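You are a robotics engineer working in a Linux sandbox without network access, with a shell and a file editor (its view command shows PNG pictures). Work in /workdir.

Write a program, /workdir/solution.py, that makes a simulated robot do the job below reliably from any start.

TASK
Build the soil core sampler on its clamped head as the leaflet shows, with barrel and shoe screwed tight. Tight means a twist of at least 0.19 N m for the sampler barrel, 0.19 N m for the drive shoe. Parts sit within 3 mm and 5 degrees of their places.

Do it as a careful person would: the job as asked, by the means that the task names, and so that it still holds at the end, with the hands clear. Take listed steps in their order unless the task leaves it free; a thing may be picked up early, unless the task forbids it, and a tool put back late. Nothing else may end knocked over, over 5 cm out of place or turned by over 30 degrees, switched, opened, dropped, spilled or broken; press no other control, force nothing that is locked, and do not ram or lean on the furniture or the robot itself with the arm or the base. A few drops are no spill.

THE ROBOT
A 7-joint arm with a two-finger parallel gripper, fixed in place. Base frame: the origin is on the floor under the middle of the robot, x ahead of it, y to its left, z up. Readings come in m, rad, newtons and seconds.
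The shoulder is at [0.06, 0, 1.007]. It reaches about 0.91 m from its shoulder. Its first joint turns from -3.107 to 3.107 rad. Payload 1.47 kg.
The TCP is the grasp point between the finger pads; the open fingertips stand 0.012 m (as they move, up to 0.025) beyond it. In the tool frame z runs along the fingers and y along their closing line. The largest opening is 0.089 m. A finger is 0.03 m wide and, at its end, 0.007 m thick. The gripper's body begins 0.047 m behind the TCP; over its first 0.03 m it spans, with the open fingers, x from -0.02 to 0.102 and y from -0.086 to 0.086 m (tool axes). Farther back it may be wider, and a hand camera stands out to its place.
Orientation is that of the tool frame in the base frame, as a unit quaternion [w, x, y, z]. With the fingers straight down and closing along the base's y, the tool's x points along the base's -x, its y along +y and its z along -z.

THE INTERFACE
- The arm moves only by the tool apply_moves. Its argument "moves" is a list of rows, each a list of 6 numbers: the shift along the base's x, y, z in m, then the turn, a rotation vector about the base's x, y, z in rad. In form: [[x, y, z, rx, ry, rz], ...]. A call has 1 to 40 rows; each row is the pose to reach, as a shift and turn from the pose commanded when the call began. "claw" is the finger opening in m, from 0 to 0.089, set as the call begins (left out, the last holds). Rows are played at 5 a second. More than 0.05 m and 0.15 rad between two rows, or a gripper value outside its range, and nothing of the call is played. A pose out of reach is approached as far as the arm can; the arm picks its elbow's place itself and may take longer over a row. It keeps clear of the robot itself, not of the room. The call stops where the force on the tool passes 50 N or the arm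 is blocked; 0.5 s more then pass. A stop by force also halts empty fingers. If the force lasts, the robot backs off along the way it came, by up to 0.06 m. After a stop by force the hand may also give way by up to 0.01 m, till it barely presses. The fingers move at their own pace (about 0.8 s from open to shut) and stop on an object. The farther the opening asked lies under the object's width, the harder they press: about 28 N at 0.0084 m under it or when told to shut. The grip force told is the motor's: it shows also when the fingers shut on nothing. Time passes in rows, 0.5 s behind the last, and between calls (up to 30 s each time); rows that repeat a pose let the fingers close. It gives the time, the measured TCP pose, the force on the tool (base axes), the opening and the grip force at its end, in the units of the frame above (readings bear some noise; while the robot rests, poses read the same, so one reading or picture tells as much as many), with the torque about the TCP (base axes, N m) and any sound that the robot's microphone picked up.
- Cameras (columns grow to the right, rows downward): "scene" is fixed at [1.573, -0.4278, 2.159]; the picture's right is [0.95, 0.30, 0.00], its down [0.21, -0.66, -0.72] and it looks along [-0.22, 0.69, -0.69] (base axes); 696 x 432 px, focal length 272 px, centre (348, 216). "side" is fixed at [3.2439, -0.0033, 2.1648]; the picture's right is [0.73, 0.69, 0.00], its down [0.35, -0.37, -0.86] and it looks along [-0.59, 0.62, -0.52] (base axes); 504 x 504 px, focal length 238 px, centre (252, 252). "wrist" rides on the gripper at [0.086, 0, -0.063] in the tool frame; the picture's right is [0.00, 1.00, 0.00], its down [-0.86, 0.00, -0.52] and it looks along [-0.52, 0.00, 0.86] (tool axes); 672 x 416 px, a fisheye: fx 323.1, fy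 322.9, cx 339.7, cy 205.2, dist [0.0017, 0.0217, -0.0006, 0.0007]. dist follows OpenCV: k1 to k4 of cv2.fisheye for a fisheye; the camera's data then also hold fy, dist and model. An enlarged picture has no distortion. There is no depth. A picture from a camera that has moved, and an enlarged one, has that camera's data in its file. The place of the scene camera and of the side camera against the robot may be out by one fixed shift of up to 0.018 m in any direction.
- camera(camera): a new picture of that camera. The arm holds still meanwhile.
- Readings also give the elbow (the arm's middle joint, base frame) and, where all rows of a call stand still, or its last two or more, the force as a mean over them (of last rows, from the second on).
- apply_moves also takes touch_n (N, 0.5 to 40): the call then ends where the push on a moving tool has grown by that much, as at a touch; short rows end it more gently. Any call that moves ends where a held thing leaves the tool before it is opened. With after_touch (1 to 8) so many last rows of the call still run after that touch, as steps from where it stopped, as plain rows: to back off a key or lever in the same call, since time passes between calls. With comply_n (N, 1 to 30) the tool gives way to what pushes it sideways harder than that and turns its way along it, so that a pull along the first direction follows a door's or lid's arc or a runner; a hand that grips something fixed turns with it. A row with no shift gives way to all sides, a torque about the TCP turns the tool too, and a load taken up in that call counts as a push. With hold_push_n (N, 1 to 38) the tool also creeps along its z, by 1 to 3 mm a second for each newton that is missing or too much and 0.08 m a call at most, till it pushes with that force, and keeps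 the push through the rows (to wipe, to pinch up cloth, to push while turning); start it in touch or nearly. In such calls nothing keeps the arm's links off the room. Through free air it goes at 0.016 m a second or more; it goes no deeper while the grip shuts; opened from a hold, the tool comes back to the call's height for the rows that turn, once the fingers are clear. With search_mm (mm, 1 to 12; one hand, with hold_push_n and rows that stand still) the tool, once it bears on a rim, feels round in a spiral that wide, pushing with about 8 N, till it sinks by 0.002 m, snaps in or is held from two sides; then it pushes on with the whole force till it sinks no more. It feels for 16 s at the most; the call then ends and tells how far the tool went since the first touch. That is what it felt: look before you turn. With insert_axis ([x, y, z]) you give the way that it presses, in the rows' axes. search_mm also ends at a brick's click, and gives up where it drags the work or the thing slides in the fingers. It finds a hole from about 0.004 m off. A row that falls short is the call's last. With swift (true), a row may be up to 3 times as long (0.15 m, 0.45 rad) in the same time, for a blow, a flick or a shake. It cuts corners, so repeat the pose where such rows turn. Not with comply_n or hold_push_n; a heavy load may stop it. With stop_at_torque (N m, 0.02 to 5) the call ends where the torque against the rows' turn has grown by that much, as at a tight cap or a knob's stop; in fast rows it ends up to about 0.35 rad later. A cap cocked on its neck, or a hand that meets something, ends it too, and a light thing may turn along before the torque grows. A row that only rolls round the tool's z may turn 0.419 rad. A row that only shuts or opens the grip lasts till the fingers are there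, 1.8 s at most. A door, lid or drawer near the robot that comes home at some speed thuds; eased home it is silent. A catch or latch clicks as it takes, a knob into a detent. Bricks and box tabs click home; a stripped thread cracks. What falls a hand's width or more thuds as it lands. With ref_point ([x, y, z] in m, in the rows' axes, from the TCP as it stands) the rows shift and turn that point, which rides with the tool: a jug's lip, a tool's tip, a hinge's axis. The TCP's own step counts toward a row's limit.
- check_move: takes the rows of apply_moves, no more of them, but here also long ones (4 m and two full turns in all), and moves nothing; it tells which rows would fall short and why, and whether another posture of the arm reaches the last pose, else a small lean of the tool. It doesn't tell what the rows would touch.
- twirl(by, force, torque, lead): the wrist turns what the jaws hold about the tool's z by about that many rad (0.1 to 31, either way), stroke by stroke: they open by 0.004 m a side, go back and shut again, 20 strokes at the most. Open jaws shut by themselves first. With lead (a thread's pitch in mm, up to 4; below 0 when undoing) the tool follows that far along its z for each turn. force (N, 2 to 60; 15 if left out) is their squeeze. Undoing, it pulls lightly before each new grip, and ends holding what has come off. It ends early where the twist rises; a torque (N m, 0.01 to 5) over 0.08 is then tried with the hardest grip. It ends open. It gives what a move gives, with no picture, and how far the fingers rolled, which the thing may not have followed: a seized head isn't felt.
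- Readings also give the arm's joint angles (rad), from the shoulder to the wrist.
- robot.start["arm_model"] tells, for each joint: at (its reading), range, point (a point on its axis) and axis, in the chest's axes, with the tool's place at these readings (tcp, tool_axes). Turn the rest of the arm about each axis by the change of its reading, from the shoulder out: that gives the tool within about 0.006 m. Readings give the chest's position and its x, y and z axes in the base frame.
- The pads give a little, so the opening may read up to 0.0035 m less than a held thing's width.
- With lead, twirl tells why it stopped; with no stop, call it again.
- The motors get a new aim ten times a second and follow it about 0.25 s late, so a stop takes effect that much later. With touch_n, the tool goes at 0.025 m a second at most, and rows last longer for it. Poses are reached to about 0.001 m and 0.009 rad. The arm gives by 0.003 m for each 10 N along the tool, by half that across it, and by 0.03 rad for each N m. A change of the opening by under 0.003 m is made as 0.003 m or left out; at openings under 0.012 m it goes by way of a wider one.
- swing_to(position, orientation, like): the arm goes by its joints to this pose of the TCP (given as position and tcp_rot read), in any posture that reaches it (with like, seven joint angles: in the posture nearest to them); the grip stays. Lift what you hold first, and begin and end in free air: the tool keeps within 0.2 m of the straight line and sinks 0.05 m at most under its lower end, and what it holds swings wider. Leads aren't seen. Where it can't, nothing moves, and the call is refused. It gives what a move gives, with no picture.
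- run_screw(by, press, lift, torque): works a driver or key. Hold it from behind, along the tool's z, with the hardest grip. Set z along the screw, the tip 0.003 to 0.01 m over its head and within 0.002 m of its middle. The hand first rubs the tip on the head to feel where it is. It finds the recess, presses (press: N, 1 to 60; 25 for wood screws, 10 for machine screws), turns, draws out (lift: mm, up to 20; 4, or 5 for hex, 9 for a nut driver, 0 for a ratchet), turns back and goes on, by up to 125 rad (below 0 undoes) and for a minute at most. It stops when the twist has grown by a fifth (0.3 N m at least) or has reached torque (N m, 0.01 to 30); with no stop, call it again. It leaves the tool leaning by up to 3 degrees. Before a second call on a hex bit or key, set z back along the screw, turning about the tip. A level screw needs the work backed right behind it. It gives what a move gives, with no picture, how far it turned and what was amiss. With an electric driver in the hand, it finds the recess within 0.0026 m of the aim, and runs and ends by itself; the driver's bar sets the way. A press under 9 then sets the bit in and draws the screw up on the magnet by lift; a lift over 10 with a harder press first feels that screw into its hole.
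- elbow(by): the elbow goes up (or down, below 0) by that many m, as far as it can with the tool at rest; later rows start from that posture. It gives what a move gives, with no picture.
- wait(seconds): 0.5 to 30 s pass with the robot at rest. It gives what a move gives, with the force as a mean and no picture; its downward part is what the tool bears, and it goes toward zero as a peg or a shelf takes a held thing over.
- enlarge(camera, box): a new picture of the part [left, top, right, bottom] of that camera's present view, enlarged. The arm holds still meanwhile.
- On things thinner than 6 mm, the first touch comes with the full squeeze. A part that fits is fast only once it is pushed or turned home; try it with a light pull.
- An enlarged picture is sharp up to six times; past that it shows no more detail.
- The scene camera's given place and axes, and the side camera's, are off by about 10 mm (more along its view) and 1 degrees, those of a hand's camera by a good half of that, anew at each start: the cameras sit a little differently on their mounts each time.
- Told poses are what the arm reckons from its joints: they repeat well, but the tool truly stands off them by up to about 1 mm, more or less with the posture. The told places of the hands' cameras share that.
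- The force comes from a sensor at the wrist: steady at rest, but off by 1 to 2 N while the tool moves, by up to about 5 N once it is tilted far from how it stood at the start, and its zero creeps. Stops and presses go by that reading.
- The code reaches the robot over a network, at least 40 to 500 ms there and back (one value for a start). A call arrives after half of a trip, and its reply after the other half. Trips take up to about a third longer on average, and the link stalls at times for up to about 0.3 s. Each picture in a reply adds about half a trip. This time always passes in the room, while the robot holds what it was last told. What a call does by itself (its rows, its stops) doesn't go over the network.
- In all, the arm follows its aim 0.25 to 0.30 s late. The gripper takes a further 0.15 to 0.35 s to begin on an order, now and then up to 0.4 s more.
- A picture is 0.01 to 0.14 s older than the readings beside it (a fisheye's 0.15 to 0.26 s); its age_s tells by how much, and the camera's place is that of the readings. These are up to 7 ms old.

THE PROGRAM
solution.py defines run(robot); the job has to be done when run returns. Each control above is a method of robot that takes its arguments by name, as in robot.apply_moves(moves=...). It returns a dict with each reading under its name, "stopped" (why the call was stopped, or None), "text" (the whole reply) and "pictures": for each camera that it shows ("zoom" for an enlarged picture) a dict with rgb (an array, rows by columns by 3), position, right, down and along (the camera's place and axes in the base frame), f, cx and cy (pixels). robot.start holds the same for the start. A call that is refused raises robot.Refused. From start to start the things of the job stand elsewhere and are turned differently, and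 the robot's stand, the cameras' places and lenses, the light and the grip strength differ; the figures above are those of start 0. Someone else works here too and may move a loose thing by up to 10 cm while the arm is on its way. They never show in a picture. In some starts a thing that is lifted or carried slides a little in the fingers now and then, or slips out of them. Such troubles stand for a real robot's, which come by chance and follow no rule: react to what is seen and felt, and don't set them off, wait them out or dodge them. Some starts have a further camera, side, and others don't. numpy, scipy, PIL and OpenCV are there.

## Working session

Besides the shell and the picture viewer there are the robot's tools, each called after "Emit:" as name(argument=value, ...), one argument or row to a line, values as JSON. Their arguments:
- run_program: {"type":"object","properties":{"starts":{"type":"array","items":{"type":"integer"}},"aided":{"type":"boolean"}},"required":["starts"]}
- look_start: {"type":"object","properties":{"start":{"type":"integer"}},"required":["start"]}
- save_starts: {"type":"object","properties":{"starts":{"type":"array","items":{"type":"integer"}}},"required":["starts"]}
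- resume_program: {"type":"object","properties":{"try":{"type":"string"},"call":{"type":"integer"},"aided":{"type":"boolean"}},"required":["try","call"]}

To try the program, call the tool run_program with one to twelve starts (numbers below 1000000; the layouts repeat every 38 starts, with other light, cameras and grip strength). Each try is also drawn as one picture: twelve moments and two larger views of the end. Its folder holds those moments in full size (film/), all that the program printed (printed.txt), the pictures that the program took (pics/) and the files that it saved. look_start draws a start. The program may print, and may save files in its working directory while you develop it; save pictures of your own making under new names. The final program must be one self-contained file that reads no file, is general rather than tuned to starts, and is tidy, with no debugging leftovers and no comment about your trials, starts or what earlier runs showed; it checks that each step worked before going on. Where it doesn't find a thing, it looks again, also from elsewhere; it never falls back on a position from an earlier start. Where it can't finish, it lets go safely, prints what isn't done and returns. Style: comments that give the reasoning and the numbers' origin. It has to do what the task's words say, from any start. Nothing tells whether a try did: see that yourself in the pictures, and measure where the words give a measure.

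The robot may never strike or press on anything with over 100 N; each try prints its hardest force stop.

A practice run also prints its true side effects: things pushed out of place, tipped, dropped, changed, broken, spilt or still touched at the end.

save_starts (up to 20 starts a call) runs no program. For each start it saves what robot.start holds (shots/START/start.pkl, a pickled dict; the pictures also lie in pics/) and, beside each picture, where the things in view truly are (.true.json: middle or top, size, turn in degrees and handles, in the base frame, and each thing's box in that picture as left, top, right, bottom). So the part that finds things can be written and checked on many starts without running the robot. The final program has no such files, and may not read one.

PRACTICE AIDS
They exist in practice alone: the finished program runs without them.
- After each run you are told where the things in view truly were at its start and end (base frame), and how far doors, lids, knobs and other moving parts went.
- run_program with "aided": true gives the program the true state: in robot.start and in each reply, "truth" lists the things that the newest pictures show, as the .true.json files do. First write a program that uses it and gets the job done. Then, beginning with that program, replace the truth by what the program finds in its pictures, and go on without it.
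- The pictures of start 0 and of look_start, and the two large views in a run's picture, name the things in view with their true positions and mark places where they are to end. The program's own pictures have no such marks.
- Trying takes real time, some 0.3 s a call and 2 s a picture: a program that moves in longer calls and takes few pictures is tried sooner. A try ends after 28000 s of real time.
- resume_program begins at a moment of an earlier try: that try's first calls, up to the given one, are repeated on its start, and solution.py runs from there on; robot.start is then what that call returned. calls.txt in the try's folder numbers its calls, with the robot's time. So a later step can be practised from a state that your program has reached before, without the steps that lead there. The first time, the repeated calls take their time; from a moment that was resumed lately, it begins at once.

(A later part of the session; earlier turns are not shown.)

```bash
cd /workdir && cat dev/hooks.py dev/lib.py dev/lg.sh dev/scene.py dev/sub.py dev/build.sh; dev/lg.sh 018_start48 235 300 220 | grep -v "swing<travel<survey" | grep -v "direct "
```

```text
# ---------------- development hooks (never part of the final file) ----------------
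import pickle as _pk, time as _tm, sys as _sys, traceback as _tb
np.set_printoptions(precision=4, suppress=True, linewidth=220)
_L = open("log.txt", "w"); _S = {"t": 0, "truth": {}, "n": 0, "calls": 0, "fits": []}
def _log(*a):
    _L.write(f"[{_S['calls']:3d} {_S['t']:6.1f}] " + " ".join(str(x) for x in a) + "\n"); _L.flush()
_print = print
def print(*a): _print(f"[{_S['calls']}]", *a); _log("PRINT", *a)
def _who(k=2):
    f = _sys._getframe(k); out = []
    while f and len(out) < 3:
        n = f.f_code.co_name
        if n not in ("rows", "shift", "go", "call", "w", "picture", "close_view", "<listcomp>", "_call"): out.append(n)
        f = f.f_back
    return "<".join(out)
_call0 = Arm.call
def _call(self, control, **k):
    _S["calls"] += 1
    try: r = _call0(self, control, **k)
    except Setback as e:
        _log("REFUSED", control, _who(), e); raise
    _S["t"] = r.get("time_s", _S["t"])
    for t in r.get("truth") or []: _S["truth"][t["name"]] = t
    _S["now"] = {t["name"]: t for t in r.get("truth") or []}
    if control != "enlarge":
        o = {a: b for a, b in k.items() if a not in ("moves", "position", "orientation", "like")}
        if "moves" in k: o = dict(n=len(k["moves"]), d=(np.array(k["moves"][-1]) * 1e3).round(1).tolist(), **o)
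        ex = [l for l in r["text"].split("\n") if not l.startswith(("time_s", "position", "tcp_rot", "contact_force", "ft_torque", "width", "gripper_force", "joint angles", "elbow", "chest", "joints allow", "mean force", "truth"))]
        _log(control[:5], _who(), o, "p", r["position"], "F", r["contact_force"], "T", r["ft_torque"], "w", r["width"], *(["q", r["joint angles"]] if control == "swing_to" else []), *(ex or []))
    return r
Arm.call = _call
_pic0 = Arm.picture
def _pic(self, box):
    v = _pic0(self, box); _S["n"] += 1; v.n = _S["n"]; v.truth = _S["now"]; v.tool = (self.p.copy(), self.R.copy(), self.width); v.mount = self.mount.copy()
    return v
Arm.picture = _pic
_fit0 = View.fit
def _name(shape): return next((p.name for p in PARTS if p.shape is shape), "head")
def _fit(self, shape, pose, free, reach=1.0 * MM):
    r, s = _fit0(self, shape, pose, free, reach)
    t = getattr(self, "truth", {}).get(_name(shape))
    err = "" if t is None else f"true-err {((r.middle - t['centre']) * 1e3).round(1)} tilt {t['tilt']}"
    _log("fit", f"pic{getattr(self, 'n', 0)}", _who(), _name(shape), "sup %.2f" % s, r.middle, r.axis.round(3), "moved", ((r.middle - pose.middle) * 1e3).round(1), "n", len(self.outline(shape, r)[0]), err)
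    _S["fits"].append(dict(n=getattr(self, "n", 0), who=_who(), name=_name(shape), middle=r.middle, axis=r.axis, guess=(pose.middle, pose.axis), support=s, truth=t, tool=getattr(self, "tool", None),
        eye=self.eye, axes=self.axes, f=self.f, centre=self.centre, pixels=self.outline(shape, r)[1], free=np.array(free), covers=[(_name(c.shape), c.pose.middle, c.pose.axis) for c in self.covers if hasattr(c, "shape")]))
    return r, s
View.fit = _fit
_sm0 = solve_mount
def solve_mount(sightings, head, mount):
    m, h = _sm0(sightings, head, mount); res = []
    for v, px in sightings:
        v.set_mount(m); res.append(float(np.linalg.norm(v.project(h.at(RIM)) - px) * v.pixel_size(h.middle) * 1e3))
    _log("mount", (m * 1e3).round(1), "head", h.middle, "res", np.round(res, 2)); return m, h
def _wrap(cls, name, show):
    f0 = getattr(cls, name)
    def w(self, *a, **k):
        t0 = _tm.process_time(); r = f0(self, *a, **k); _log(name, show(self, a, r), "cpu %.1f" % (_tm.process_time() - t0)); return r
    setattr(cls, name, w)
def _sl(h): return f"slant {np.degrees(np.arctan2(-h.axis[0], -h.axis[2])):.1f} mid {(h.middle * 1e3).round(1)}"
_wrap(Planner, "direct", lambda s, a, r: a[0].name + (f" cost {r[0]:.1f} {_sl(r[1])} q {r[2].q.round(2)}" if r else " none"))
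_wrap(Planner, "two_step", lambda s, a, r: a[0].name + (f" cost {r[0]:.1f} {_sl(r[1])} to {r[3].middle} {r[3].axis}" if r else " none"))
_wrap(Bench, "look_in_hand", lambda s, a, r: _sl(s.held))
_wrap(Bench, "survey", lambda s, a, r: {p.name.split()[1]: x.middle.round(3).tolist() for p, x in s.loose.items()})
_run0 = run
def run(robot):
    try: _run0(robot)
    except Exception: _print(_tb.format_exc()[-900:]); _log(_tb.format_exc())
    finally:
        _pk.dump(_S["fits"], open("fits.pkl", "wb")); _print(f"t={_S['t']} calls={_S['calls']} pics={_S['n']} cpu={_tm.process_time():.0f}")
import glob,pickle,sys,json,time
sys.path.insert(0,'/workdir/dev')
from mont import mont
exec(compile(''.join(open(f).read() for f in sorted(glob.glob('/workdir/src/*.py'))),'all','exec'))
np.set_printoptions(precision=4,suppress=True,linewidth=200)
def draw(v,shape,pose,im=None,col=(0,255,255),sp=2*MM):
    if im is None: im=(255*(v.rgb[:,:,::-1]/255)**0.75).astype('u1').copy()
    for u in v.outline(shape,pose,sp)[1]: cv2.circle(im,(int(round(u[0]*8)),int(round(u[1]*8))),10,col,-1,cv2.LINE_AA,3)
    return im
def load_run(d):
    F=pickle.load(open(d+'/fits.pkl','rb')); Z=sorted(glob.glob(d+'/pics/*_zoom.png'),key=lambda s:int(s.split('/')[-1].split('_')[0]))
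    return F,Z
SH={p.name:p.shape for p in PARTS}; SH['head']=HEAD
def view_of(f,Z):
    im=cv2.imread(Z[f['n']-1])[:,:,::-1]
    v=View(dict(rgb=im,f=f['f'],cx=f['centre'][0],cy=f['centre'][1],position=f['eye'],right=f['axes'][:,0],down=f['axes'][:,1],along=f['axes'][:,2]))
    p,R,w=f['tool']
    for low,high in hand_boxes(w)[:6]: v.hide(p+grid(*zip(low,high))@R.T)
    v.covers=[Turned(SH[n],Pose(m,a)) for n,m,a in f['covers']]
    return v
def pic_of(png):
    j=json.load(open(png[:-3]+'json')); j['rgb']=cv2.imread(png)[:,:,::-1]; return j
def wide_of(png,mount=np.zeros(6),width=0.089):
    v=View(pic_of(png),mount); R=v.told_axes@Arm.EYE_AXES.T; p=v.told_eye-R@Arm.EYE
    for low,high in hand_boxes(width)[:6]: v.hide(p+grid(*zip(low,high))@R.T)
    v.hidden[int(0.83*len(v.hidden)):]=1; return v
def show_masks(v,m):
    im=v.rgb[:,:,::-1].astype('u1').copy()
    for k,c in dict(paper=(255,0,255),green=(0,160,0),red=(0,0,255),orange=(0,140,255),blue=(255,0,0),white=(255,255,0),dark=(0,255,255)).items():
        cv2.drawContours(im,cv2.findContours(np.uint8(m[k]),cv2.RETR_LIST,cv2.CHAIN_APPROX_NONE)[0],-1,c,2 if k=='paper' else 1)
    return im
def show_scene(sc,centre,extra=()):
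    st=span(0.4,1.25*MM); cells=(np.r_[centre[:2],0]+grid(st[::-1],st[::-1],[0.])).reshape(len(st),len(st),3); im=np.full(cells.shape,255,'u1')
    for z,c in ((.75,(200,200,200)),(.80,(120,120,120)),(.90,(0,0,255)),(.99,(0,0,120))):
        for s in list(sc.solids)+list(extra): im[s.gap(cells+z*UP)<1e-4]=c
    for s in sc.spots: cv2.circle(im,(int((centre[1]+.4-s[1])/.00125),int((centre[0]+.4-s[0])/.00125)),1,(0,160,0),-1)
    cv2.circle(im,(320,320),4,(255,0,0),-1); return im
#!/bin/bash
# lg.sh run from to [width]
awk -F'[][ ]+' -v a=$2 -v b=$3 '$2>=a && $2<=b' /workdir/runs/$1/log.txt | cut -c1-${4:-230}
# scene.py RUN first_pic_n last_pic_n : masks of the wide views among these pictures, and the scene from them
exec(open('/workdir/dev/lib.py').read())
import re
def mount_of(d):
    l=[x for x in open(d+'/log.txt') if '] mount' in x][-1]; a=re.findall(r'\[([^\]]*)\]',l)
    return np.array(a[1].split(),float)/1e3,Pose(np.array(a[2].split(),float))
def wides(d,a,b):
    F,Z=load_run(d); m,h=mount_of(d); out=[]
    for z in Z[a-1:b]:
        j=json.load(open(z[:-3]+'json'))
        if j['f']<480 and j['position'][2]>1.1: v=wide_of(z,m,0.04); out.append((v,sort_colours(v)))
    return out,h
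if __name__=='__main__' and len(sys.argv)>3:
    S,h=wides('runs/'+sys.argv[1],int(sys.argv[2]),int(sys.argv[3])); sc=Scene(S,h.middle,[]); S=S[:5]
    mont([show_masks(*s) for s in S]+[show_scene(sc,h.middle)],2 if len(S)<4 else 3,640 if len(S)<4 else 520)
def sub(path,a,b):
    path='/workdir/src/'+path+'.py'
    s=open(path).read(); assert s.count(a)==1,(path,a,s.count(a)); open(path,'w').write(s.replace(a,b))
#!/bin/bash
# build.sh [extra.py ...] : solution.py = src + extras (dev only)
cd /workdir; cat src/*.py "$@" > solution.py; python3 -m pyflakes solution.py 2>/dev/null | head; python3 -m py_compile solution.py
[235  491.8] apply put_on<bring<advance {'n': 7, 'd': [-0.0, -0.0, -12.5, 0.0, 0.0, 0.0], 'touch_n': 4.0} p [0.5568, 0.3995, 0.8902] F [-0.8, -0.6, 3.8] T [-0.07, 0.08, 0.0] w 0.03
[236  494.2] apply push_on<put_on<bring {'n': 8, 'd': [0.0, 0.0, 0.0, 0.0, 0.0, 0.0], 'hold_push_n': 10.0, 'insert_axis': [0.0, 0.0, -1.0]} p [0.5571, 0.3997, 0.8901] F [-1.7, -1.0, 9.7] T [-0.05, 0.15, 0.02] w 0.03
[237  494.2] fit pic71 look_in_hand<push_on<put_on core catcher sup 0.89 [0.5546 0.4073 0.8637] [-0.001  0.001  1.   ] moved [-0.   0.   0.1] n 133 true-err [-1.4  0.3  0.7] tilt 0
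[237  494.2] look_in_hand slant 20.2 mid [ 1.9 -0.  27.4] cpu 0.1
[238  495.9] apply let_go<put_on<bring {'n': 1, 'd': [0.0, 0.0, 2.3, 0.0, 0.0, 0.0]} p [0.5571, 0.3998, 0.8901] F [-1.0, -0.4, 7.1] T [0.0, 0.09, 0.01] w 0.03
[239  498.0] apply claw<let_go<put_on {'n': 2, 'd': [0.0, 0.0, 0.0, 0.0, 0.0, 0.0], 'claw': 0.0441} p [0.5571, 0.3996, 0.8901] F [0.1, 0.3, 0.3] T [-0.06, 0.02, 0.01] w 0.0439
[240  499.9] apply back_out<let_go<put_on {'n': 5, 'd': [4.9, -20.0, 56.4, 0.0, 0.0, 0.0]} p [0.561, 0.379, 0.9413] F [-0.1, -0.3, 0.3] T [0.02, 0.0, -0.01] w 0.0439
[241  499.9] fit pic72 locate<look_on_head<drive_home core catcher sup 0.98 [0.5543 0.4074 0.8636] [0.    0.002 1.   ] moved [-0.2  0.2 -0.2] n 162 true-err [-1.7  0.4  0.6] tilt 0
[241  499.9] PRINT core catcher: in place
[244  507.0] apply claw<survey<advance {'n': 2, 'd': [0.0, 0.0, 0.0, 0.0, 0.0, 0.0], 'claw': 0.089} p [0.3665, 0.4668, 1.0519] F [0.0, 0.1, 0.3] T [-0.03, 0.02, -0.01] w 0.0888
[252  516.6] survey {'shoe': [0.519, 0.5, 0.759]} cpu 0.7
[253  519.9] apply claw<pick<bring {'n': 2, 'd': [0.0, 0.0, 0.0, 0.0, 0.0, 0.0], 'claw': 0.061799999999999994} p [0.5835, 0.4315, 1.0522] F [-0.2, 0.2, 0.0] T [-0.03, -0.02, -0.01] w 0.0616
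[254  521.8] swing swing<travel<travel_to {} p [0.5507, 0.4656, 0.9404] F [0.3, 0.0, -0.1] T [-0.01, 0.04, 0.0] w 0.0616 q [0.745, 0.531, 0.019, 1.48, -0.014, 0.859, -0.492]
[255  523.4] swing swing<travel<travel_to {} p [0.5187, 0.4994, 0.8284] F [0.5, -0.2, 0.0] T [0.02, 0.08, 0.01] w 0.0616 q [0.812, 0.878, 0.026, 1.141, -0.021, 1.119, -0.998]
[256  523.4] fit pic76 locate<fit_on_table<fit_either_way drive shoe sup 0.92 [0.5183 0.5002 0.7602] [ 0.001 -0.     1.   ] moved [-0.3  0.4  1.2] n 274 true-err [-0.7  0.2  1.2] tilt 0
[256  523.4] fit pic76 locate<fit_on_table<fit_either_way drive shoe sup 0.15 [0.5186 0.499  0.7591] [ 0.002 -0.001 -1.   ] moved [-0.   0.1  0.1] n 346 true-err [-0.4 -1.   0.1] tilt 0
[256  523.4] fit pic76 locate<fit_on_table<fit_either_way drive shoe sup 0.09 [0.5157 0.5038 0.7592] [ 0.005 -0.001 -1.   ] moved [ 0.3 -0.   0.1] n 346 true-err [-3.3  3.8  0.2] tilt 0
[256  523.4] fit pic76 locate<fit_on_table<fit_either_way drive shoe sup 0.16 [0.5185 0.499  0.7591] [ 0.002 -0.001 -1.   ] moved [ 1.5 -0.   0. ] n 346 true-err [-0.5 -1.   0.1] tilt 0
[256  523.4] fit pic76 locate<fit_on_table<fit_either_way drive shoe sup 0.15 [0.5186 0.499  0.7591] [ 0.003 -0.001 -1.   ] moved [-0.  -0.7  0.1] n 346 true-err [-0.4 -1.   0.1] tilt 0
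[257  525.5] apply move_in<pick<bring {'n': 1, 'd': [0.3, 0.3, -11.6, -4.6, 5.3, 0.0]} p [0.5191, 0.5001, 0.8183] F [0.0, 0.3, 0.5] T [-0.04, 0.0, -0.01] w 0.0616
[258  528.5] apply move_in<pick<bring {'n': 10, 'd': [-0.1, -0.4, -49.5, -0.4, -3.1, 1.9], 'touch_n': 4.0} p [0.5187, 0.4995, 0.7678] F [-0.2, -0.1, 0.4] T [0.01, -0.02, 0.0] w 0.0616
[259  528.5] fit pic77 locate<fit_on_table<fit_either_way drive shoe sup 0.91 [0.5183 0.5001 0.7597] [0.    0.001 1.   ] moved [-0.   0.7  0.7] n 239 true-err [-0.7  0.1  0.7] tilt 0
[259  528.5] fit pic77 locate<fit_on_table<fit_either_way drive shoe sup 0.11 [0.5175 0.4974 0.759 ] [-0.002  0.    -1.   ] moved [-0.   0.5 -0. ] n 322 true-err [-1.5 -2.6  0. ] tilt 0
[260  531.1] apply claw<pick<bring {'n': 2, 'd': [0.0, 0.0, 0.0, 0.0, 0.0, 0.0], 'claw': 0.03779999999999999} p [0.5188, 0.4996, 0.7683] F [0.0, -0.2, 0.1] T [0.01, 0.03, -0.01] w 0.0468
[261  532.5] apply pick<bring<advance {'n': 3, 'd': [0.0, 0.0, 18.0, 0.0, 0.0, 0.0]} p [0.5188, 0.4993, 0.7855] F [0.1, 0.0, -1.6] T [0.0, 0.03, 0.0] w 0.0468
[262  532.5] fit pic78 look_in_hand<pick<bring drive shoe sup 0.92 [0.5181 0.4995 0.7767] [-0.     0.002  1.   ] moved [-0.1  0.1  0.4] n 188 true-err [-0.9 -0.5  0.7] tilt 0
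[262  532.5] look_in_hand slant 0.4 mid [ 0.3 -0.1  8.8] cpu 0.1
[263  537.3] apply glide<travel<travel_to {'n': 19, 'd': [35.1, -92.4, 148.3, 1.5, -0.1, -262.7]} p [0.5437, 0.4333, 0.9159] F [0.2, -0.1, 0.3] T [-0.01, 0.05, 0.0] w 0.0376 heard: thud stopped in row 16: the held thing 
[263  537.3] PRINT drive shoe: it has left the fingers
[264  539.1] apply back_out<make_safe<run {'n': 5, 'd': [-0.1, 0.4, 60.0, 0.0, 0.0, 0.0]} p [0.5435, 0.4335, 0.9754] F [0.2, -0.1, -0.3] T [0.01, 0.04, 0.0] w 0.0376 heard: thud, thud, thud, thud
[267  545.0] apply claw<survey<advance {'n': 2, 'd': [0.0, 0.0, 0.0, 0.0, 0.0, 0.0], 'claw': 0.089} p [0.3664, 0.4667, 1.052] F [0.1, -0.1, 0.3] T [-0.01, 0.04, 0.0] w 0.0884
[281  563.8] fit pic84 locate<fit_on_table<fit_either_way drive shoe sup 0.42 [0.8849 0.0462 0.7638] [0.675 0.738 0.   ] moved [-0.1  0.1 -0.1] n 324 true-err [ 1146.9 -1378.8   744.8] tilt 180
[281  563.8] fit pic84 locate<fit_on_table<fit_either_way drive shoe sup 0.40 [0.8872 0.0439 0.764 ] [ 0.705  0.709 -0.005] moved [-0.2  0.2  0.1] n 326 true-err [ 1149.2 -1381.1   745. ] tilt 180
[281  563.8] fit pic84 locate<fit_on_table<fit_either_way drive shoe sup 0.41 [0.8843 0.0468 0.7637] [0.658 0.753 0.007] moved [ 0.2 -0.1 -0.2] n 320 true-err [ 1146.3 -1378.2   744.7] tilt 180
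[281  563.8] fit pic84 locate<fit_on_table<fit_either_way drive shoe sup 0.41 [0.8879 0.043  0.7638] [0.686 0.727 0.002] moved [-0.2  0.1 -0.1] n 326 true-err [ 1149.9 -1382.    744.8] tilt 180
[281  563.8] fit pic84 locate<fit_on_table<fit_either_way drive shoe sup 0.40 [0.886  0.0451 0.764 ] [ 0.684  0.729 -0.001] moved [-0.6  0.6  0.1] n 324 true-err [ 1148.  -1379.9   745. ] tilt 180
[281  563.8] fit pic84 locate<fit_on_table<fit_either_way drive shoe sup 0.38 [0.869  0.0603 0.7639] [-0.709 -0.705 -0.006] moved [ 0.1 -0.2 -0. ] n 264 true-err [ 1131.  -1364.7   744.9] tilt 180
[281  563.8] fit pic84 locate<fit_on_table<fit_either_way drive shoe sup 0.41 [0.8791 0.0504 0.7641] [-0.711 -0.703  0.003] moved [-0.3  0.3  0.2] n 266 true-err [ 1141.1 -1374.6   745.1] tilt 180
[281  563.8] fit pic84 locate<fit_on_table<fit_either_way drive shoe sup 0.38 [0.8779 0.0513 0.7637] [-0.711 -0.703 -0.009] moved [ 0.2 -0.4 -0.2] n 264 true-err [ 1139.9 -1373.7   744.7] tilt 180
[281  563.8] fit pic84 locate<fit_on_table<fit_either_way drive shoe sup 0.35 [0.8816 0.048  0.7639] [-0.74  -0.672  0.001] moved [ 0.6 -0.5  0. ] n 266 true-err [ 1143.6 -1377.    744.9] tilt 180
[281  563.8] fit pic84 locate<fit_on_table<fit_either_way drive shoe sup 0.39 [0.8694 0.0602 0.7638] [-0.68  -0.733  0.002] moved [ 0.4 -0.3 -0.1] n 264 true-err [ 1131.4 -1364.8   744.8] tilt 180
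[282  563.8] fit pic85 locate<fit_on_table<fit_either_way drive shoe sup 0.39 [0.886 0.045 0.764] [ 0.681  0.732 -0.   ] moved [-0.4  0.4  0.1] n 324 true-err [ 1148. -1380.   745.] tilt 180
[282  563.8] fit pic85 locate<fit_on_table<fit_either_way drive shoe sup 0.41 [0.8865 0.0445 0.7638] [0.654 0.756 0.007] moved [ 0.1 -0.  -0.1] n 318 true-err [ 1148.5 -1380.5   744.8] tilt 180
[282  563.8] fit pic85 locate<fit_on_table<fit_either_way drive shoe sup 0.39 [0.8864 0.0445 0.764 ] [ 0.707  0.707 -0.003] moved [-0.1 -0.1  0.1] n 326 true-err [ 1148.4 -1380.5   745. ] tilt 180
[282  563.8] fit pic85 locate<fit_on_table<fit_either_way drive shoe sup 0.37 [0.8875 0.0435 0.764 ] [ 0.702  0.712 -0.003] moved [-0.6  0.5  0.1] n 324 true-err [ 1149.5 -1381.5   745. ] tilt 180
[282  563.8] fit pic85 locate<fit_on_table<fit_either_way drive shoe sup 0.44 [0.8874 0.0433 0.7638] [0.68  0.733 0.009] moved [ 0.2  0.3 -0.1] n 322 true-err [ 1149.4 -1381.7   744.8] tilt 180
[282  563.8] fit pic85 locate<fit_on_table<fit_either_way drive shoe sup 0.40 [0.8925 0.0367 0.764 ] [-0.718 -0.696 -0.008] moved [-0.3  0.1  0.1] n 266 true-err [ 1154.5 -1388.3   745. ] tilt 180
[282  563.8] fit pic85 locate<fit_on_table<fit_either_way drive shoe sup 0.35 [0.8822 0.0476 0.7639] [-0.742 -0.671  0.006] moved [-0.2 -0.2 -0. ] n 268 true-err [ 1144.2 -1377.4   744.9] tilt 180
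[282  563.8] fit pic85 locate<fit_on_table<fit_either_way drive shoe sup 0.40 [0.8902 0.039  0.764 ] [-0.717 -0.697 -0.009] moved [-0.2 -0.   0.1] n 266 true-err [ 1152.2 -1386.    745. ] tilt 180
[282  563.8] fit pic85 locate<fit_on_table<fit_either_way drive shoe sup 0.34 [0.8931 0.0366 0.7638] [-0.745 -0.667  0.002] moved [ 0.3  0.  -0.1] n 268 true-err [ 1155.1 -1388.4   744.8] tilt 180
[282  563.8] fit pic85 locate<fit_on_table<fit_either_way drive shoe sup 0.34 [0.8822 0.0471 0.764 ] [-0.711 -0.703 -0.007] moved [-0.3  0.1  0.1] n 264 true-err [ 1144.2 -1377.9   745. ] tilt 180
[283  563.8] fit pic86 locate<fit_on_table<fit_either_way drive shoe sup 0.39 [0.8448 0.1115 0.762 ] [-0.626  0.628 -0.462] moved [-0.1  0.   0.3] n 262 true-err [ 1106.8 -1313.5   743. ] tilt 180
[283  563.8] fit pic86 locate<fit_on_table<fit_either_way drive shoe sup 0.40 [0.8509 0.1176 0.7621] [-0.628  0.626 -0.462] moved [-0.4 -0.2  0.4] n 262 true-err [ 1112.9 -1307.4   743.1] tilt 180
[283  563.8] fit pic86 locate<fit_on_table<fit_either_way drive shoe sup 0.38 [0.8494 0.1163 0.7621] [-0.627  0.627 -0.462] moved [-0.2  0.   0.4] n 262 true-err [ 1111.4 -1308.7   743.1] tilt 180
[283  563.8] fit pic86 locate<fit_on_table<fit_either_way drive shoe sup 0.35 [0.8416 0.109  0.7621] [-0.594  0.661 -0.459] moved [-0.1 -0.1  0.4] n 262 true-err [ 1103.6 -1316.    743.1] tilt 180
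[283  563.8] fit pic86 locate<fit_on_table<fit_either_way drive shoe sup 0.35 [0.8522 0.1187 0.7619] [-0.608  0.644 -0.464] moved [0.1 0.1 0.2] n 260 true-err [ 1114.2 -1306.3   742.9] tilt 180
[283  563.8] fit pic86 locate<fit_on_table<fit_either_way drive shoe sup 0.12 [0.8612 0.1129 0.7618] [ 0.68  -0.575 -0.455] moved [-0.5 -0.2  0.1] n 352 true-err [ 1123.2 -1312.1   742.8] tilt 180
[291  583.5] fit pic89 locate<fit_on_table<fit_either_way drive shoe sup 0.46 [0.3167 0.5133 0.7639] [ 0.708 -0.706  0.028] moved [-1.2 -0.7  0. ] n 318 true-err [ 578.7 -911.7  744.9] tilt 180
[291  583.5] fit pic89 locate<fit_on_table<fit_either_way drive shoe sup 0.44 [0.3232 0.5198 0.7639] [ 0.706 -0.708  0.028] moved [-1.  -0.6  0. ] n 318 true-err [ 585.2 -905.2  744.9] tilt 180
[291  583.5] fit pic89 locate<fit_on_table<fit_either_way drive shoe sup 0.36 [0.3234 0.5206 0.7639] [ 0.685 -0.728  0.014] moved [-0.   0.3  0. ] n 318 true-err [ 585.4 -904.4  744.9] tilt 180
[291  583.5] fit pic89 locate<fit_on_table<fit_either_way drive shoe sup 0.46 [0.3217 0.5183 0.7639] [ 0.707 -0.707  0.028] moved [-0.9 -0.4  0. ] n 318 true-err [ 583.7 -906.7  744.9] tilt 180
[291  583.5] fit pic89 locate<fit_on_table<fit_either_way drive shoe sup 0.34 [0.3303 0.5275 0.7639] [ 0.685 -0.728  0.017] moved [-0.4 -0.  -0. ] n 318 true-err [ 592.3 -897.5  744.9] tilt 180
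[291  583.5] fit pic89 locate<fit_on_table<fit_either_way drive shoe sup 0.41 [0.3391 0.5358 0.7641] [-0.706  0.708 -0.   ] moved [0.5 0.2 0.2] n 264 true-err [ 601.1 -889.2  745.1] tilt 180
[291  583.5] fit pic89 locate<fit_on_table<fit_either_way drive shoe sup 0.42 [0.3193 0.516  0.7641] [-0.713  0.701 -0.001] moved [-0.1 -0.3  0.2] n 264 true-err [ 581.3 -909.   745.1] tilt 180
[291  583.5] fit pic89 locate<fit_on_table<fit_either_way drive shoe sup 0.43 [0.3267 0.5237 0.7638] [-0.708  0.706 -0.02 ] moved [ 0.1  0.1 -0.1] n 260 true-err [ 588.7 -901.3  744.8] tilt 180
[291  583.5] fit pic89 locate<fit_on_table<fit_either_way drive shoe sup 0.39 [0.3335 0.5302 0.7639] [-0.682  0.732 -0.008] moved [1.3 1.1 0. ] n 260 true-err [ 595.5 -894.8  744.9] tilt 180
[291  583.5] fit pic89 locate<fit_on_table<fit_either_way drive shoe sup 0.41 [0.324  0.5207 0.764 ] [-0.689  0.725 -0.004] moved [0.6 0.3 0.1] n 262 true-err [ 586.  -904.3  745. ] tilt 180
[292  583.5] fit pic90 locate<fit_on_table<fit_either_way drive shoe sup 0.36 [0.6222 0.6651 0.7638] [-0.521  0.854 -0.007] moved [-0.1  0.  -0.1] n 264 true-err [ 884.2 -759.9  744.8] tilt 180
[292  583.5] fit pic90 locate<fit_on_table<fit_either_way drive shoe sup 0.37 [0.6221 0.6651 0.7638] [-0.51   0.86  -0.007] moved [-0.1  0.1 -0.1] n 262 true-err [ 884.1 -759.9  744.8] tilt 180
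[292  583.5] fit pic90 locate<fit_on_table<fit_either_way drive shoe sup 0.32 [0.6213 0.6646 0.764 ] [-0.523  0.852 -0.007] moved [0.6 0.3 0.1] n 264 true-err [ 883.3 -760.4  745. ] tilt 180
[292  583.5] fit pic90 locate<fit_on_table<fit_either_way drive shoe sup 0.35 [0.623  0.6651 0.764 ] [-0.468  0.884 -0.003] moved [-0.   0.1  0.1] n 253 true-err [ 885.  -759.9  745. ] tilt 180
[292  583.5] fit pic90 locate<fit_on_table<fit_either_way drive shoe sup 0.30 [0.619  0.6635 0.764 ] [-0.509  0.861 -0.004] moved [-0.1  0.   0.1] n 264 true-err [ 881.  -761.5  745. ] tilt 180
[292  583.5] fit pic90 locate<fit_on_table<fit_either_way drive shoe sup 0.38 [0.6317 0.6643 0.7641] [ 0.24  -0.971  0.003] moved [-0.2  0.   0.2] n 266 true-err [ 893.7 -760.7  745.1] tilt 180
[292  583.5] fit pic90 locate<fit_on_table<fit_either_way drive shoe sup 0.26 [0.6313 0.6699 0.764 ] [ 0.491 -0.871  0.002] moved [-0.6  0.   0.1] n 318 true-err [ 893.3 -755.1  745. ] tilt 180
[292  583.5] fit pic90 locate<fit_on_table<fit_either_way drive shoe sup 0.29 [0.6303 0.6694 0.764 ] [ 0.479 -0.878  0.002] moved [0.1 0.4 0.1] n 314 true-err [ 892.3 -755.6  745. ] tilt 180
[292  583.5] fit pic90 locate<fit_on_table<fit_either_way drive shoe sup 0.28 [0.6304 0.6694 0.764 ] [ 0.488 -0.873  0.001] moved [0.1 0.3 0.1] n 318 true-err [ 892.4 -755.6  745. ] tilt 180
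[292  583.5] fit pic90 locate<fit_on_table<fit_either_way drive shoe sup 0.36 [0.6308 0.6641 0.7641] [ 0.258 -0.966 -0.   ] moved [-0.2 -0.2  0.2] n 266 true-err [ 892.8 -760.9  745.1] tilt 180
[293  583.5] fit pic91 locate<fit_on_table<fit_either_way drive shoe sup 0.31 [0.352  0.5489 0.7638] [ 0.708 -0.706  0.022] moved [ 0.9  0.4 -0.1] n 318 true-err [ 614.  -876.1  744.8] tilt 180
[293  583.5] fit pic91 locate<fit_on_table<fit_either_way drive shoe sup 0.30 [0.3493 0.5467 0.7639] [ 0.706 -0.708  0.009] moved [ 0.6  0.6 -0. ] n 320 true-err [ 611.3 -878.3  744.9] tilt 180
[293  583.5] fit pic91 locate<fit_on_table<fit_either_way drive shoe sup 0.38 [0.3542 0.5509 0.7639] [ 0.706 -0.708  0.027] moved [ 0.7  0.1 -0. ] n 320 true-err [ 616.2 -874.1  744.9] tilt 180
[293  583.5] fit pic91 locate<fit_on_table<fit_either_way drive shoe sup 0.36 [0.3361 0.5323 0.7639] [ 0.691 -0.723  0.019] moved [ 0.1  0.6 -0. ] n 318 true-err [ 598.1 -892.7  744.9] tilt 180
[293  583.5] fit pic91 locate<fit_on_table<fit_either_way drive shoe sup 0.28 [0.3539 0.5512 0.7639] [ 0.689 -0.725  0.015] moved [0.3 0.4 0. ] n 318 true-err [ 615.9 -873.8  744.9] tilt 180
[293  583.5] fit pic91 locate<fit_on_table<fit_either_way drive shoe sup 0.41 [0.3399 0.5366 0.7641] [-0.707  0.707 -0.   ] moved [-0.1  0.1  0.2] n 264 true-err [ 601.9 -888.4  745.1] tilt 180
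[293  583.5] fit pic91 locate<fit_on_table<fit_either_way drive shoe sup 0.41 [0.3438 0.5404 0.7641] [-0.706  0.709 -0.001] moved [-0.2 -0.   0.2] n 264 true-err [ 605.8 -884.6  745.1] tilt 180
[293  583.5] fit pic91 locate<fit_on_table<fit_either_way drive shoe sup 0.43 [0.3342 0.5308 0.764 ] [-0.713  0.702 -0.   ] moved [-0.2 -0.1  0.1] n 264 true-err [ 596.2 -894.2  745. ] tilt 180
[293  583.5] fit pic91 locate<fit_on_table<fit_either_way drive shoe sup 0.39 [0.3385 0.5352 0.7641] [-0.697  0.717 -0.002] moved [0.2 0.3 0.2] n 262 true-err [ 600.5 -889.8  745.1] tilt 180
[293  583.5] fit pic91 locate<fit_on_table<fit_either_way drive shoe sup 0.38 [0.337  0.5337 0.764 ] [-0.693  0.721 -0.003] moved [0.3 0.4 0.1] n 262 true-err [ 599.  -891.3  745. ] tilt 180
[300  602.6] fit pic94 locate<fit_on_table<fit_either_way drive shoe sup 0.66 [0.8689 0.0527 0.7617] [-0.624 -0.638 -0.451] moved [ 0.1  0.1 -0. ] n 71 true-err [ 1130.9 -1372.3   742.7] tilt 180
[300  602.6] fit pic94 locate<fit_on_table<fit_either_way drive shoe sup 0.68 [0.872  0.0496 0.7617] [-0.625 -0.638 -0.451] moved [-0.   0.2 -0. ] n 65 true-err [ 1134.  -1375.4   742.7] tilt 180
[300  602.6] fit pic94 locate<fit_on_table<fit_either_way drive shoe sup 0.66 [0.8704 0.0511 0.7617] [-0.624 -0.638 -0.451] moved [ 0.   0.1 -0. ] n 69 true-err [ 1132.4 -1373.9   742.7] tilt 180
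[300  602.6] fit pic94 locate<fit_on_table<fit_either_way drive shoe sup 0.62 [0.87   0.0517 0.7618] [-0.619 -0.641 -0.454] moved [-0.4 -0.1  0.1] n 70 true-err [ 1132.  -1373.3   742.8] tilt 180
[300  602.6] fit pic94 locate<fit_on_table<fit_either_way drive shoe sup 0.62 [0.8684 0.0532 0.7618] [-0.619 -0.641 -0.454] moved [-0.4 -0.2  0.1] n 73 true-err [ 1130.4 -1371.8   742.8] tilt 180
[300  602.6] fit pic94 locate<fit_on_table<fit_either_way drive shoe sup 0.13 [0.8781 0.0578 0.7617] [ 0.795  0.402 -0.454] moved [ 0.5 -0.4  0. ] n 132 true-err [ 1140.1 -1367.2   742.7] tilt 180
[300  602.6] survey {'shoe': [0.872, 0.05, 0.762]} cpu 29.4
```

```bash
cd /workdir && ls runs/018_start48 runs/018_start48/film; grep -n "thud" runs/018_*/log.txt | cut -c1-330; grep -h "glide" runs/018_start48/log.txt | cut -c1-200
```

```text
runs/018_start48:
calls.txt
film
film.png
fits.pkl
log.txt
pics
printed.txt
solution.py

runs/018_start48/film:
00_0s.png
01_39s.png
02_86s.png
03_123s.png
04_177s.png
05_246s.png
06_436s.png
07_601s.png
08_745s.png
09_870s.png
10_1075s.png
11_1218s.png
runs/018_start48/log.txt:372:[263  537.3] apply glide<travel<travel_to {'n': 19, 'd': [35.1, -92.4, 148.3, 1.5, -0.1, -262.7]} p [0.5437, 0.4333, 0.9159] F [0.2, -0.1, 0.3] T [-0.01, 0.05, 0.0] w 0.0376 heard: thud stopped in row 16: the held thing left the tool; the commanded pose is now the measured one
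runs/018_start48/log.txt:374:[264  539.1] apply back_out<make_safe<run {'n': 5, 'd': [-0.1, 0.4, 60.0, 0.0, 0.0, 0.0]} p [0.5435, 0.4335, 0.9754] F [0.2, -0.1, -0.3] T [0.01, 0.04, 0.0] w 0.0376 heard: thud, thud, thud, thud
[ 64  103.7] apply glide<travel<travel_to {'n': 12, 'd': [-16.6, 92.2, 74.8, -0.5, 3.6, -0.4]} p [0.5544, 0.4076, 0.8724] F [0.1, -0.6, 0.0] T [0.09, 0.01, 0.0] w 0.0248
[103  167.3] apply glide<travel<travel_to {'n': 14, 'd': [-72.9, -60.8, 82.6, -4.7, -1.2, 1.1]} p [0.5526, 0.4058, 0.9154] F [0.1, -0.2, -0.2] T [0.05, 0.01, 0.0] w 0.03
[141  230.3] apply glide<travel<travel_to {'n': 15, 'd': [-51.1, 72.6, 39.3, 880.1, 373.0, 476.8]} p [0.6047, 0.3313, 0.8461] F [-0.2, -0.3, 0.2] T [0.02, -0.03, -0.03] w 0.0368
[142  231.8] swing swing<glide<travel {} p [0.6055, 0.3312, 0.8464] F [0.5, -0.5, 0.0] T [0.07, 0.07, 0.0] w 0.0368 q [0.269, 1.11, 0.051, 0.808, 0.653, 1.656, -1.442]
[143  235.8] apply glide<travel<travel_to {'n': 15, 'd': [-37.2, 50.9, 94.9, 830.4, -165.7, 69.1]} p [0.5678, 0.3827, 0.9409] F [-0.4, -0.2, 0.3] T [-0.03, -0.03, -0.06] w 0.0368
[144  237.1] swing swing<glide<travel {} p [0.5687, 0.3821, 0.9409] F [-0.3, 0.0, -0.2] T [0.03, 0.0, -0.04] w 0.0368 q [0.166, 0.899, 0.141, 1.257, 1.185, 1.635, -2.162]
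[173  291.3] apply glide<travel<travel_to {'n': 15, 'd': [-29.6, 41.3, 100.4, 632.5, 511.7, 161.8]} p [0.5857, 0.3613, 0.8933] F [-0.3, 0.4, -2.0] T [-0.05, -0.04, 0.01] w 0.0464
[174  292.7] swing swing<glide<travel {} p [0.5864, 0.3609, 0.8924] F [0.1, 0.2, -1.9] T [-0.02, 0.0, 0.01] w 0.0464 q [0.356, 1.028, 0.058, 0.778, 0.538, 1.688, -1.429]
[175  296.6] apply glide<travel<travel_to {'n': 15, 'd': [-27.2, 37.3, 48.7, 914.2, -1.9, -3.5]} p [0.5587, 0.3983, 0.9407] F [-0.3, 0.4, -1.5] T [-0.08, -0.05, 0.0] w 0.0464
[176  298.2] swing swing<glide<travel {} p [0.5586, 0.3984, 0.9409] F [-0.3, 0.0, -2.1] T [0.0, -0.01, -0.06] w 0.0464 q [0.199, 0.885, 0.134, 1.286, 1.211, 1.618, -2.183]
[229  482.9] apply glide<travel<travel_to {'n': 10, 'd': [11.0, 14.6, 109.8, -3.3, 12.8, 224.3]} p [0.529, 0.3663, 0.9029] F [-0.3, 0.7, 0.8] T [-0.11, -0.03, -0.04] w 0.03
[230  485.8] apply glide<travel<travel_to {'n': 10, 'd': [26.6, 33.6, 28.4, 11.1, -13.1, 559.9]} p [0.5561, 0.399, 0.9314] F [0.1, 0.3, 0.2] T [-0.06, 0.02, 0.0] w 0.03
[263  537.3] apply glide<travel<travel_to {'n': 19, 'd': [35.1, -92.4, 148.3, 1.5, -0.1, -262.7]} p [0.5437, 0.4333, 0.9159] F [0.2, -0.1, 0.3] T [-0.01, 0.05, 0.0] w 0.0376 heard: thud stopped in row
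```

View /workdir/runs/018_start48/film.png

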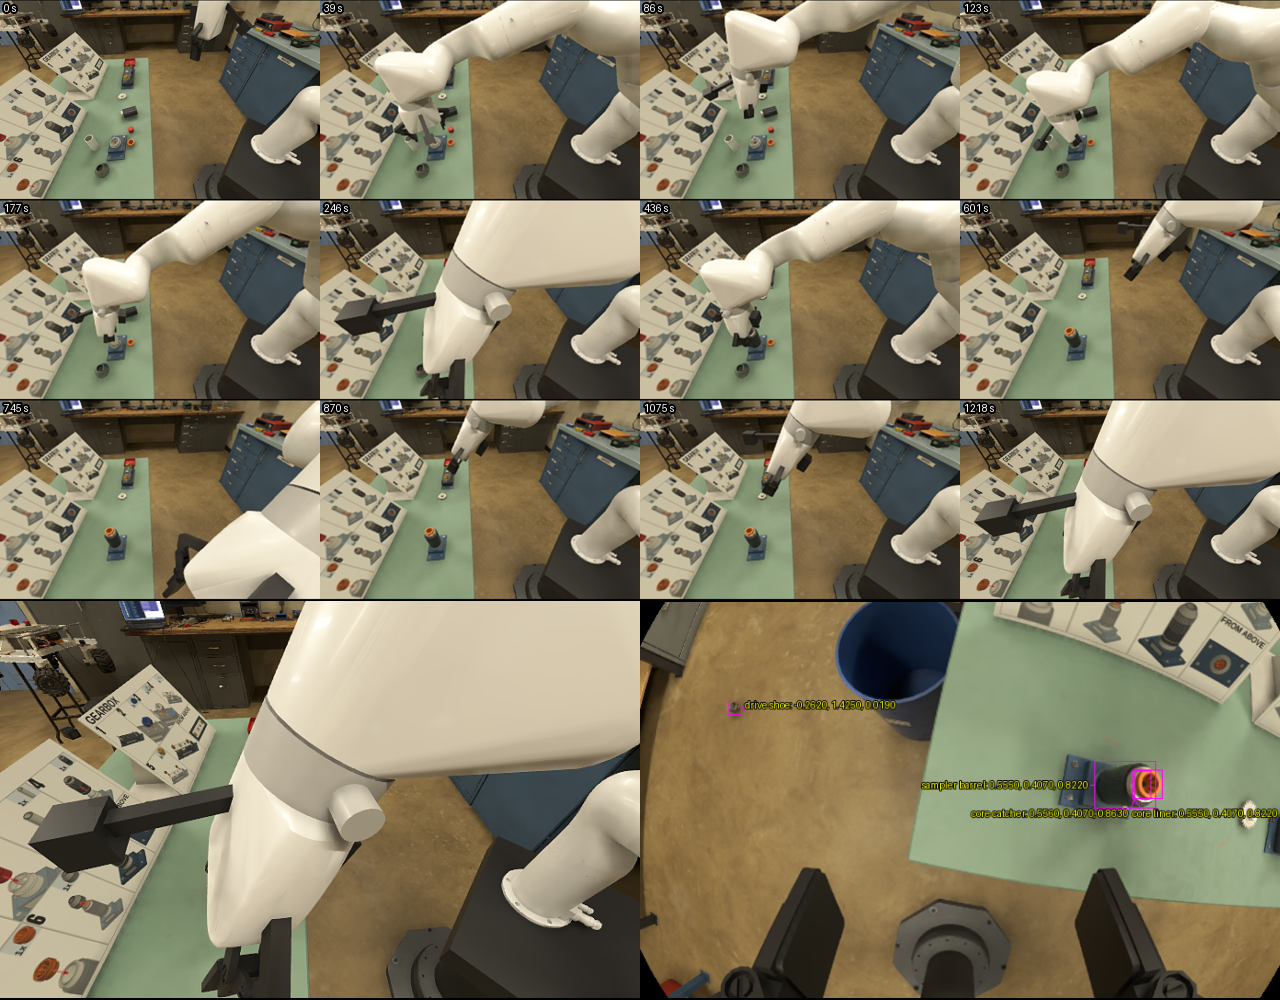

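```bash
cd /workdir && grep -n "left the tool\|PRINT" runs/01[6-8]_*/log.txt | grep -v "in place" | grep -v "can't get at" | sed 's/{.*}//' | cut -c1-220
```

```text
runs/016_start52/log.txt:161:[126  182.4] swing swing<travel<travel_to  p [0.5612, 0.18, 0.8323] F [-0.1, -0.1, -0.2] T [0.02, 0.0, 0.0] w 0.0381 q [0.344, 0.433, -0.031, 1.854, 0.117, 0.953, 1.216] stopped: the held thi
runs/016_start52/log.txt:162:[126  182.4] PRINT sampler barrel: it has left the fingers
runs/016_start52/log.txt:191:[161  249.1] PRINT sampler barrel: it isn't on the head
runs/016_start52/log.txt:250:[229  381.2] PRINT sampler barrel: it isn't on the head
runs/016_start52/log.txt:281:[265  448.0] PRINT sampler barrel: it isn't on the head
runs/016_start52/log.txt:312:[301  514.9] PRINT sampler barrel: it isn't on the head
runs/016_start52/log.txt:316:[304  520.9] PRINT Not done: sampler barrel, core catcher, drive shoe
runs/016_start53/log.txt:32:[ 29   29.5] PRINT Stopped: the head shows too poorly to check the camera by
runs/016_start53/log.txt:33:[ 29   29.5] PRINT Not done: ejector piston, core liner, sampler barrel, core catcher, drive shoe
runs/016_start61/log.txt:140:[117  190.2] PRINT sampler barrel: it isn't where it was
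runs/017_start38/log.txt:160:[119  177.7] PRINT sampler barrel: it isn't where it was
runs/017_start39/log.txt:220:[176  270.4] PRINT Not done: core liner, sampler barrel, core catcher, drive shoe
runs/017_start42/log.txt:67:[ 51   67.9] PRINT ejector piston: it isn't where it was
runs/017_start42/log.txt:185:[142  204.7] PRINT sampler barrel: it isn't where it was
runs/017_start42/log.txt:216:[160  247.6] PRINT sampler barrel: it isn't where it was
runs/017_start42/log.txt:252:[183  299.2] PRINT sampler barrel: it has left the fingers
runs/017_start42/log.txt:253:[184  300.3] apply back_out<make_safe<run  p [0.7912, 0.185, 0.8203] F [-0.2, 0.0, -0.2] T [-0.02, -0.03, -0.02] w 0.0375 stopped in row 3: the held thing left the tool; the commanded pose is
runs/017_start42/log.txt:291:[205  350.6] PRINT sampler barrel: it isn't where it was
runs/017_start42/log.txt:371:[267  459.0] PRINT sampler barrel: it can't be made out in the fingers
runs/017_start43/log.txt:84:[ 65   80.7] PRINT ejector piston: it can't be made out in the fingers
runs/017_start43/log.txt:126:[ 96  126.7] PRINT ejector piston: it isn't where it was
runs/017_start43/log.txt:165:[129  163.8] PRINT ejector piston: it can't be made out in the fingers
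runs/017_start43/log.txt:168:[130  166.2] apply glide<travel<travel_to  p [0.4112, 0.3829, 0.8091] F [0.3, -0.1, -0.4] T [0.01, 0.04, 0.01] w 0.0145 stopped in row 6: the held thing left the tool; the commanded pose is n
runs/017_start43/log.txt:270:[204  272.0] PRINT Not done: ejector piston, core liner, sampler barrel, core catcher, drive shoe
runs/017_start52/log.txt:157:[120  176.0] PRINT sampler barrel: it isn't where it was
runs/017_start53/log.txt:144:[110  149.2] apply glide<travel<travel_to  p [0.4625, 0.3013, 0.8868] F [0.5, 0.4, -0.1] T [-0.04, 0.09, 0.0] w 0.0205 stopped in row 11: the held thing left the tool; the commanded pose is n
runs/017_start53/log.txt:145:[110  149.2] PRINT core liner: it has left the fingers
runs/017_start53/log.txt:412:[320  569.5] apply glide<travel<travel_to  p [0.5002, 0.3669, 0.824] F [0.1, 0.0, 0.0] T [0.0, 0.03, 0.0] w 0.0205 stopped in row 5: the held thing left the tool; the commanded pose is now th
runs/017_start53/log.txt:413:[320  569.5] PRINT core catcher: it has left the fingers
runs/017_start66/log.txt:254:[222  387.8] PRINT drive shoe: it isn't where it was
runs/017_start67/log.txt:240:[207  339.1] PRINT drive shoe: it isn't where it was
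runs/017_start8/log.txt:149:[125  144.1] PRINT sampler barrel: it isn't where it was
runs/018_start43/log.txt:309:[136  200.9] PRINT sampler barrel: it can't be made out in the fingers
runs/018_start44/log.txt:103:[ 60   87.2] PRINT ejector piston: it isn't where it was
runs/018_start44/log.txt:141:[ 86  128.5] apply glide<travel<travel_to  p [0.4791, 0.3316, 0.845] F [-0.1, 0.1, 0.1] T [0.0, -0.02, 0.01] w 0.0143 stopped in row 15: the held thing left the tool; the commanded pose is no
runs/018_start44/log.txt:142:[ 86  128.5] PRINT ejector piston: it has left the fingers
runs/018_start44/log.txt:245:[120  181.1] PRINT ejector piston: there is no room to set it down
runs/018_start44/log.txt:402:[232  360.1] apply glide<travel<travel_to  p [0.6681, 0.1514, 0.8276] F [0.1, -0.8, -0.6] T [0.15, 0.0, 0.03] w 0.0372 stopped in row 7: the held thing left the tool; the commanded pose is no
runs/018_start44/log.txt:403:[232  360.1] PRINT sampler barrel: it has left the fingers
runs/018_start48/log.txt:205:[140  226.2] apply travel<travel_to<carry  p [0.6562, 0.2587, 0.8069] F [-0.2, -0.4, -0.3] T [0.07, -0.03, 0.0] w 0.0368 stopped in row 1: the held thing left the tool; the commanded pose is 
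runs/018_start48/log.txt:210:[144  237.1] PRINT sampler barrel: it has left the fingers
runs/018_start48/log.txt:372:[263  537.3] apply glide<travel<travel_to  p [0.5437, 0.4333, 0.9159] F [0.2, -0.1, 0.3] T [-0.01, 0.05, 0.0] w 0.0376 heard: thud stopped in row 16: the held thing left the tool; the command
runs/018_start48/log.txt:373:[263  537.3] PRINT drive shoe: it has left the fingers
runs/018_start48/log.txt:1134:[624 1218.1] PRINT Not done: drive shoe
runs/018_start49/log.txt:275:[198  366.9] PRINT core catcher: it isn't where it was
runs/018_start57/log.txt:313:[189  359.0] apply glide<travel<travel_to  p [0.4865, 0.3415, 0.8739] F [0.4, -0.6, 0.2] T [0.08, 0.05, 0.01] w 0.0203 stopped in row 11: the held thing left the tool; the commanded pose is n
runs/018_start57/log.txt:314:[189  359.0] PRINT core catcher: it has left the fingers
```

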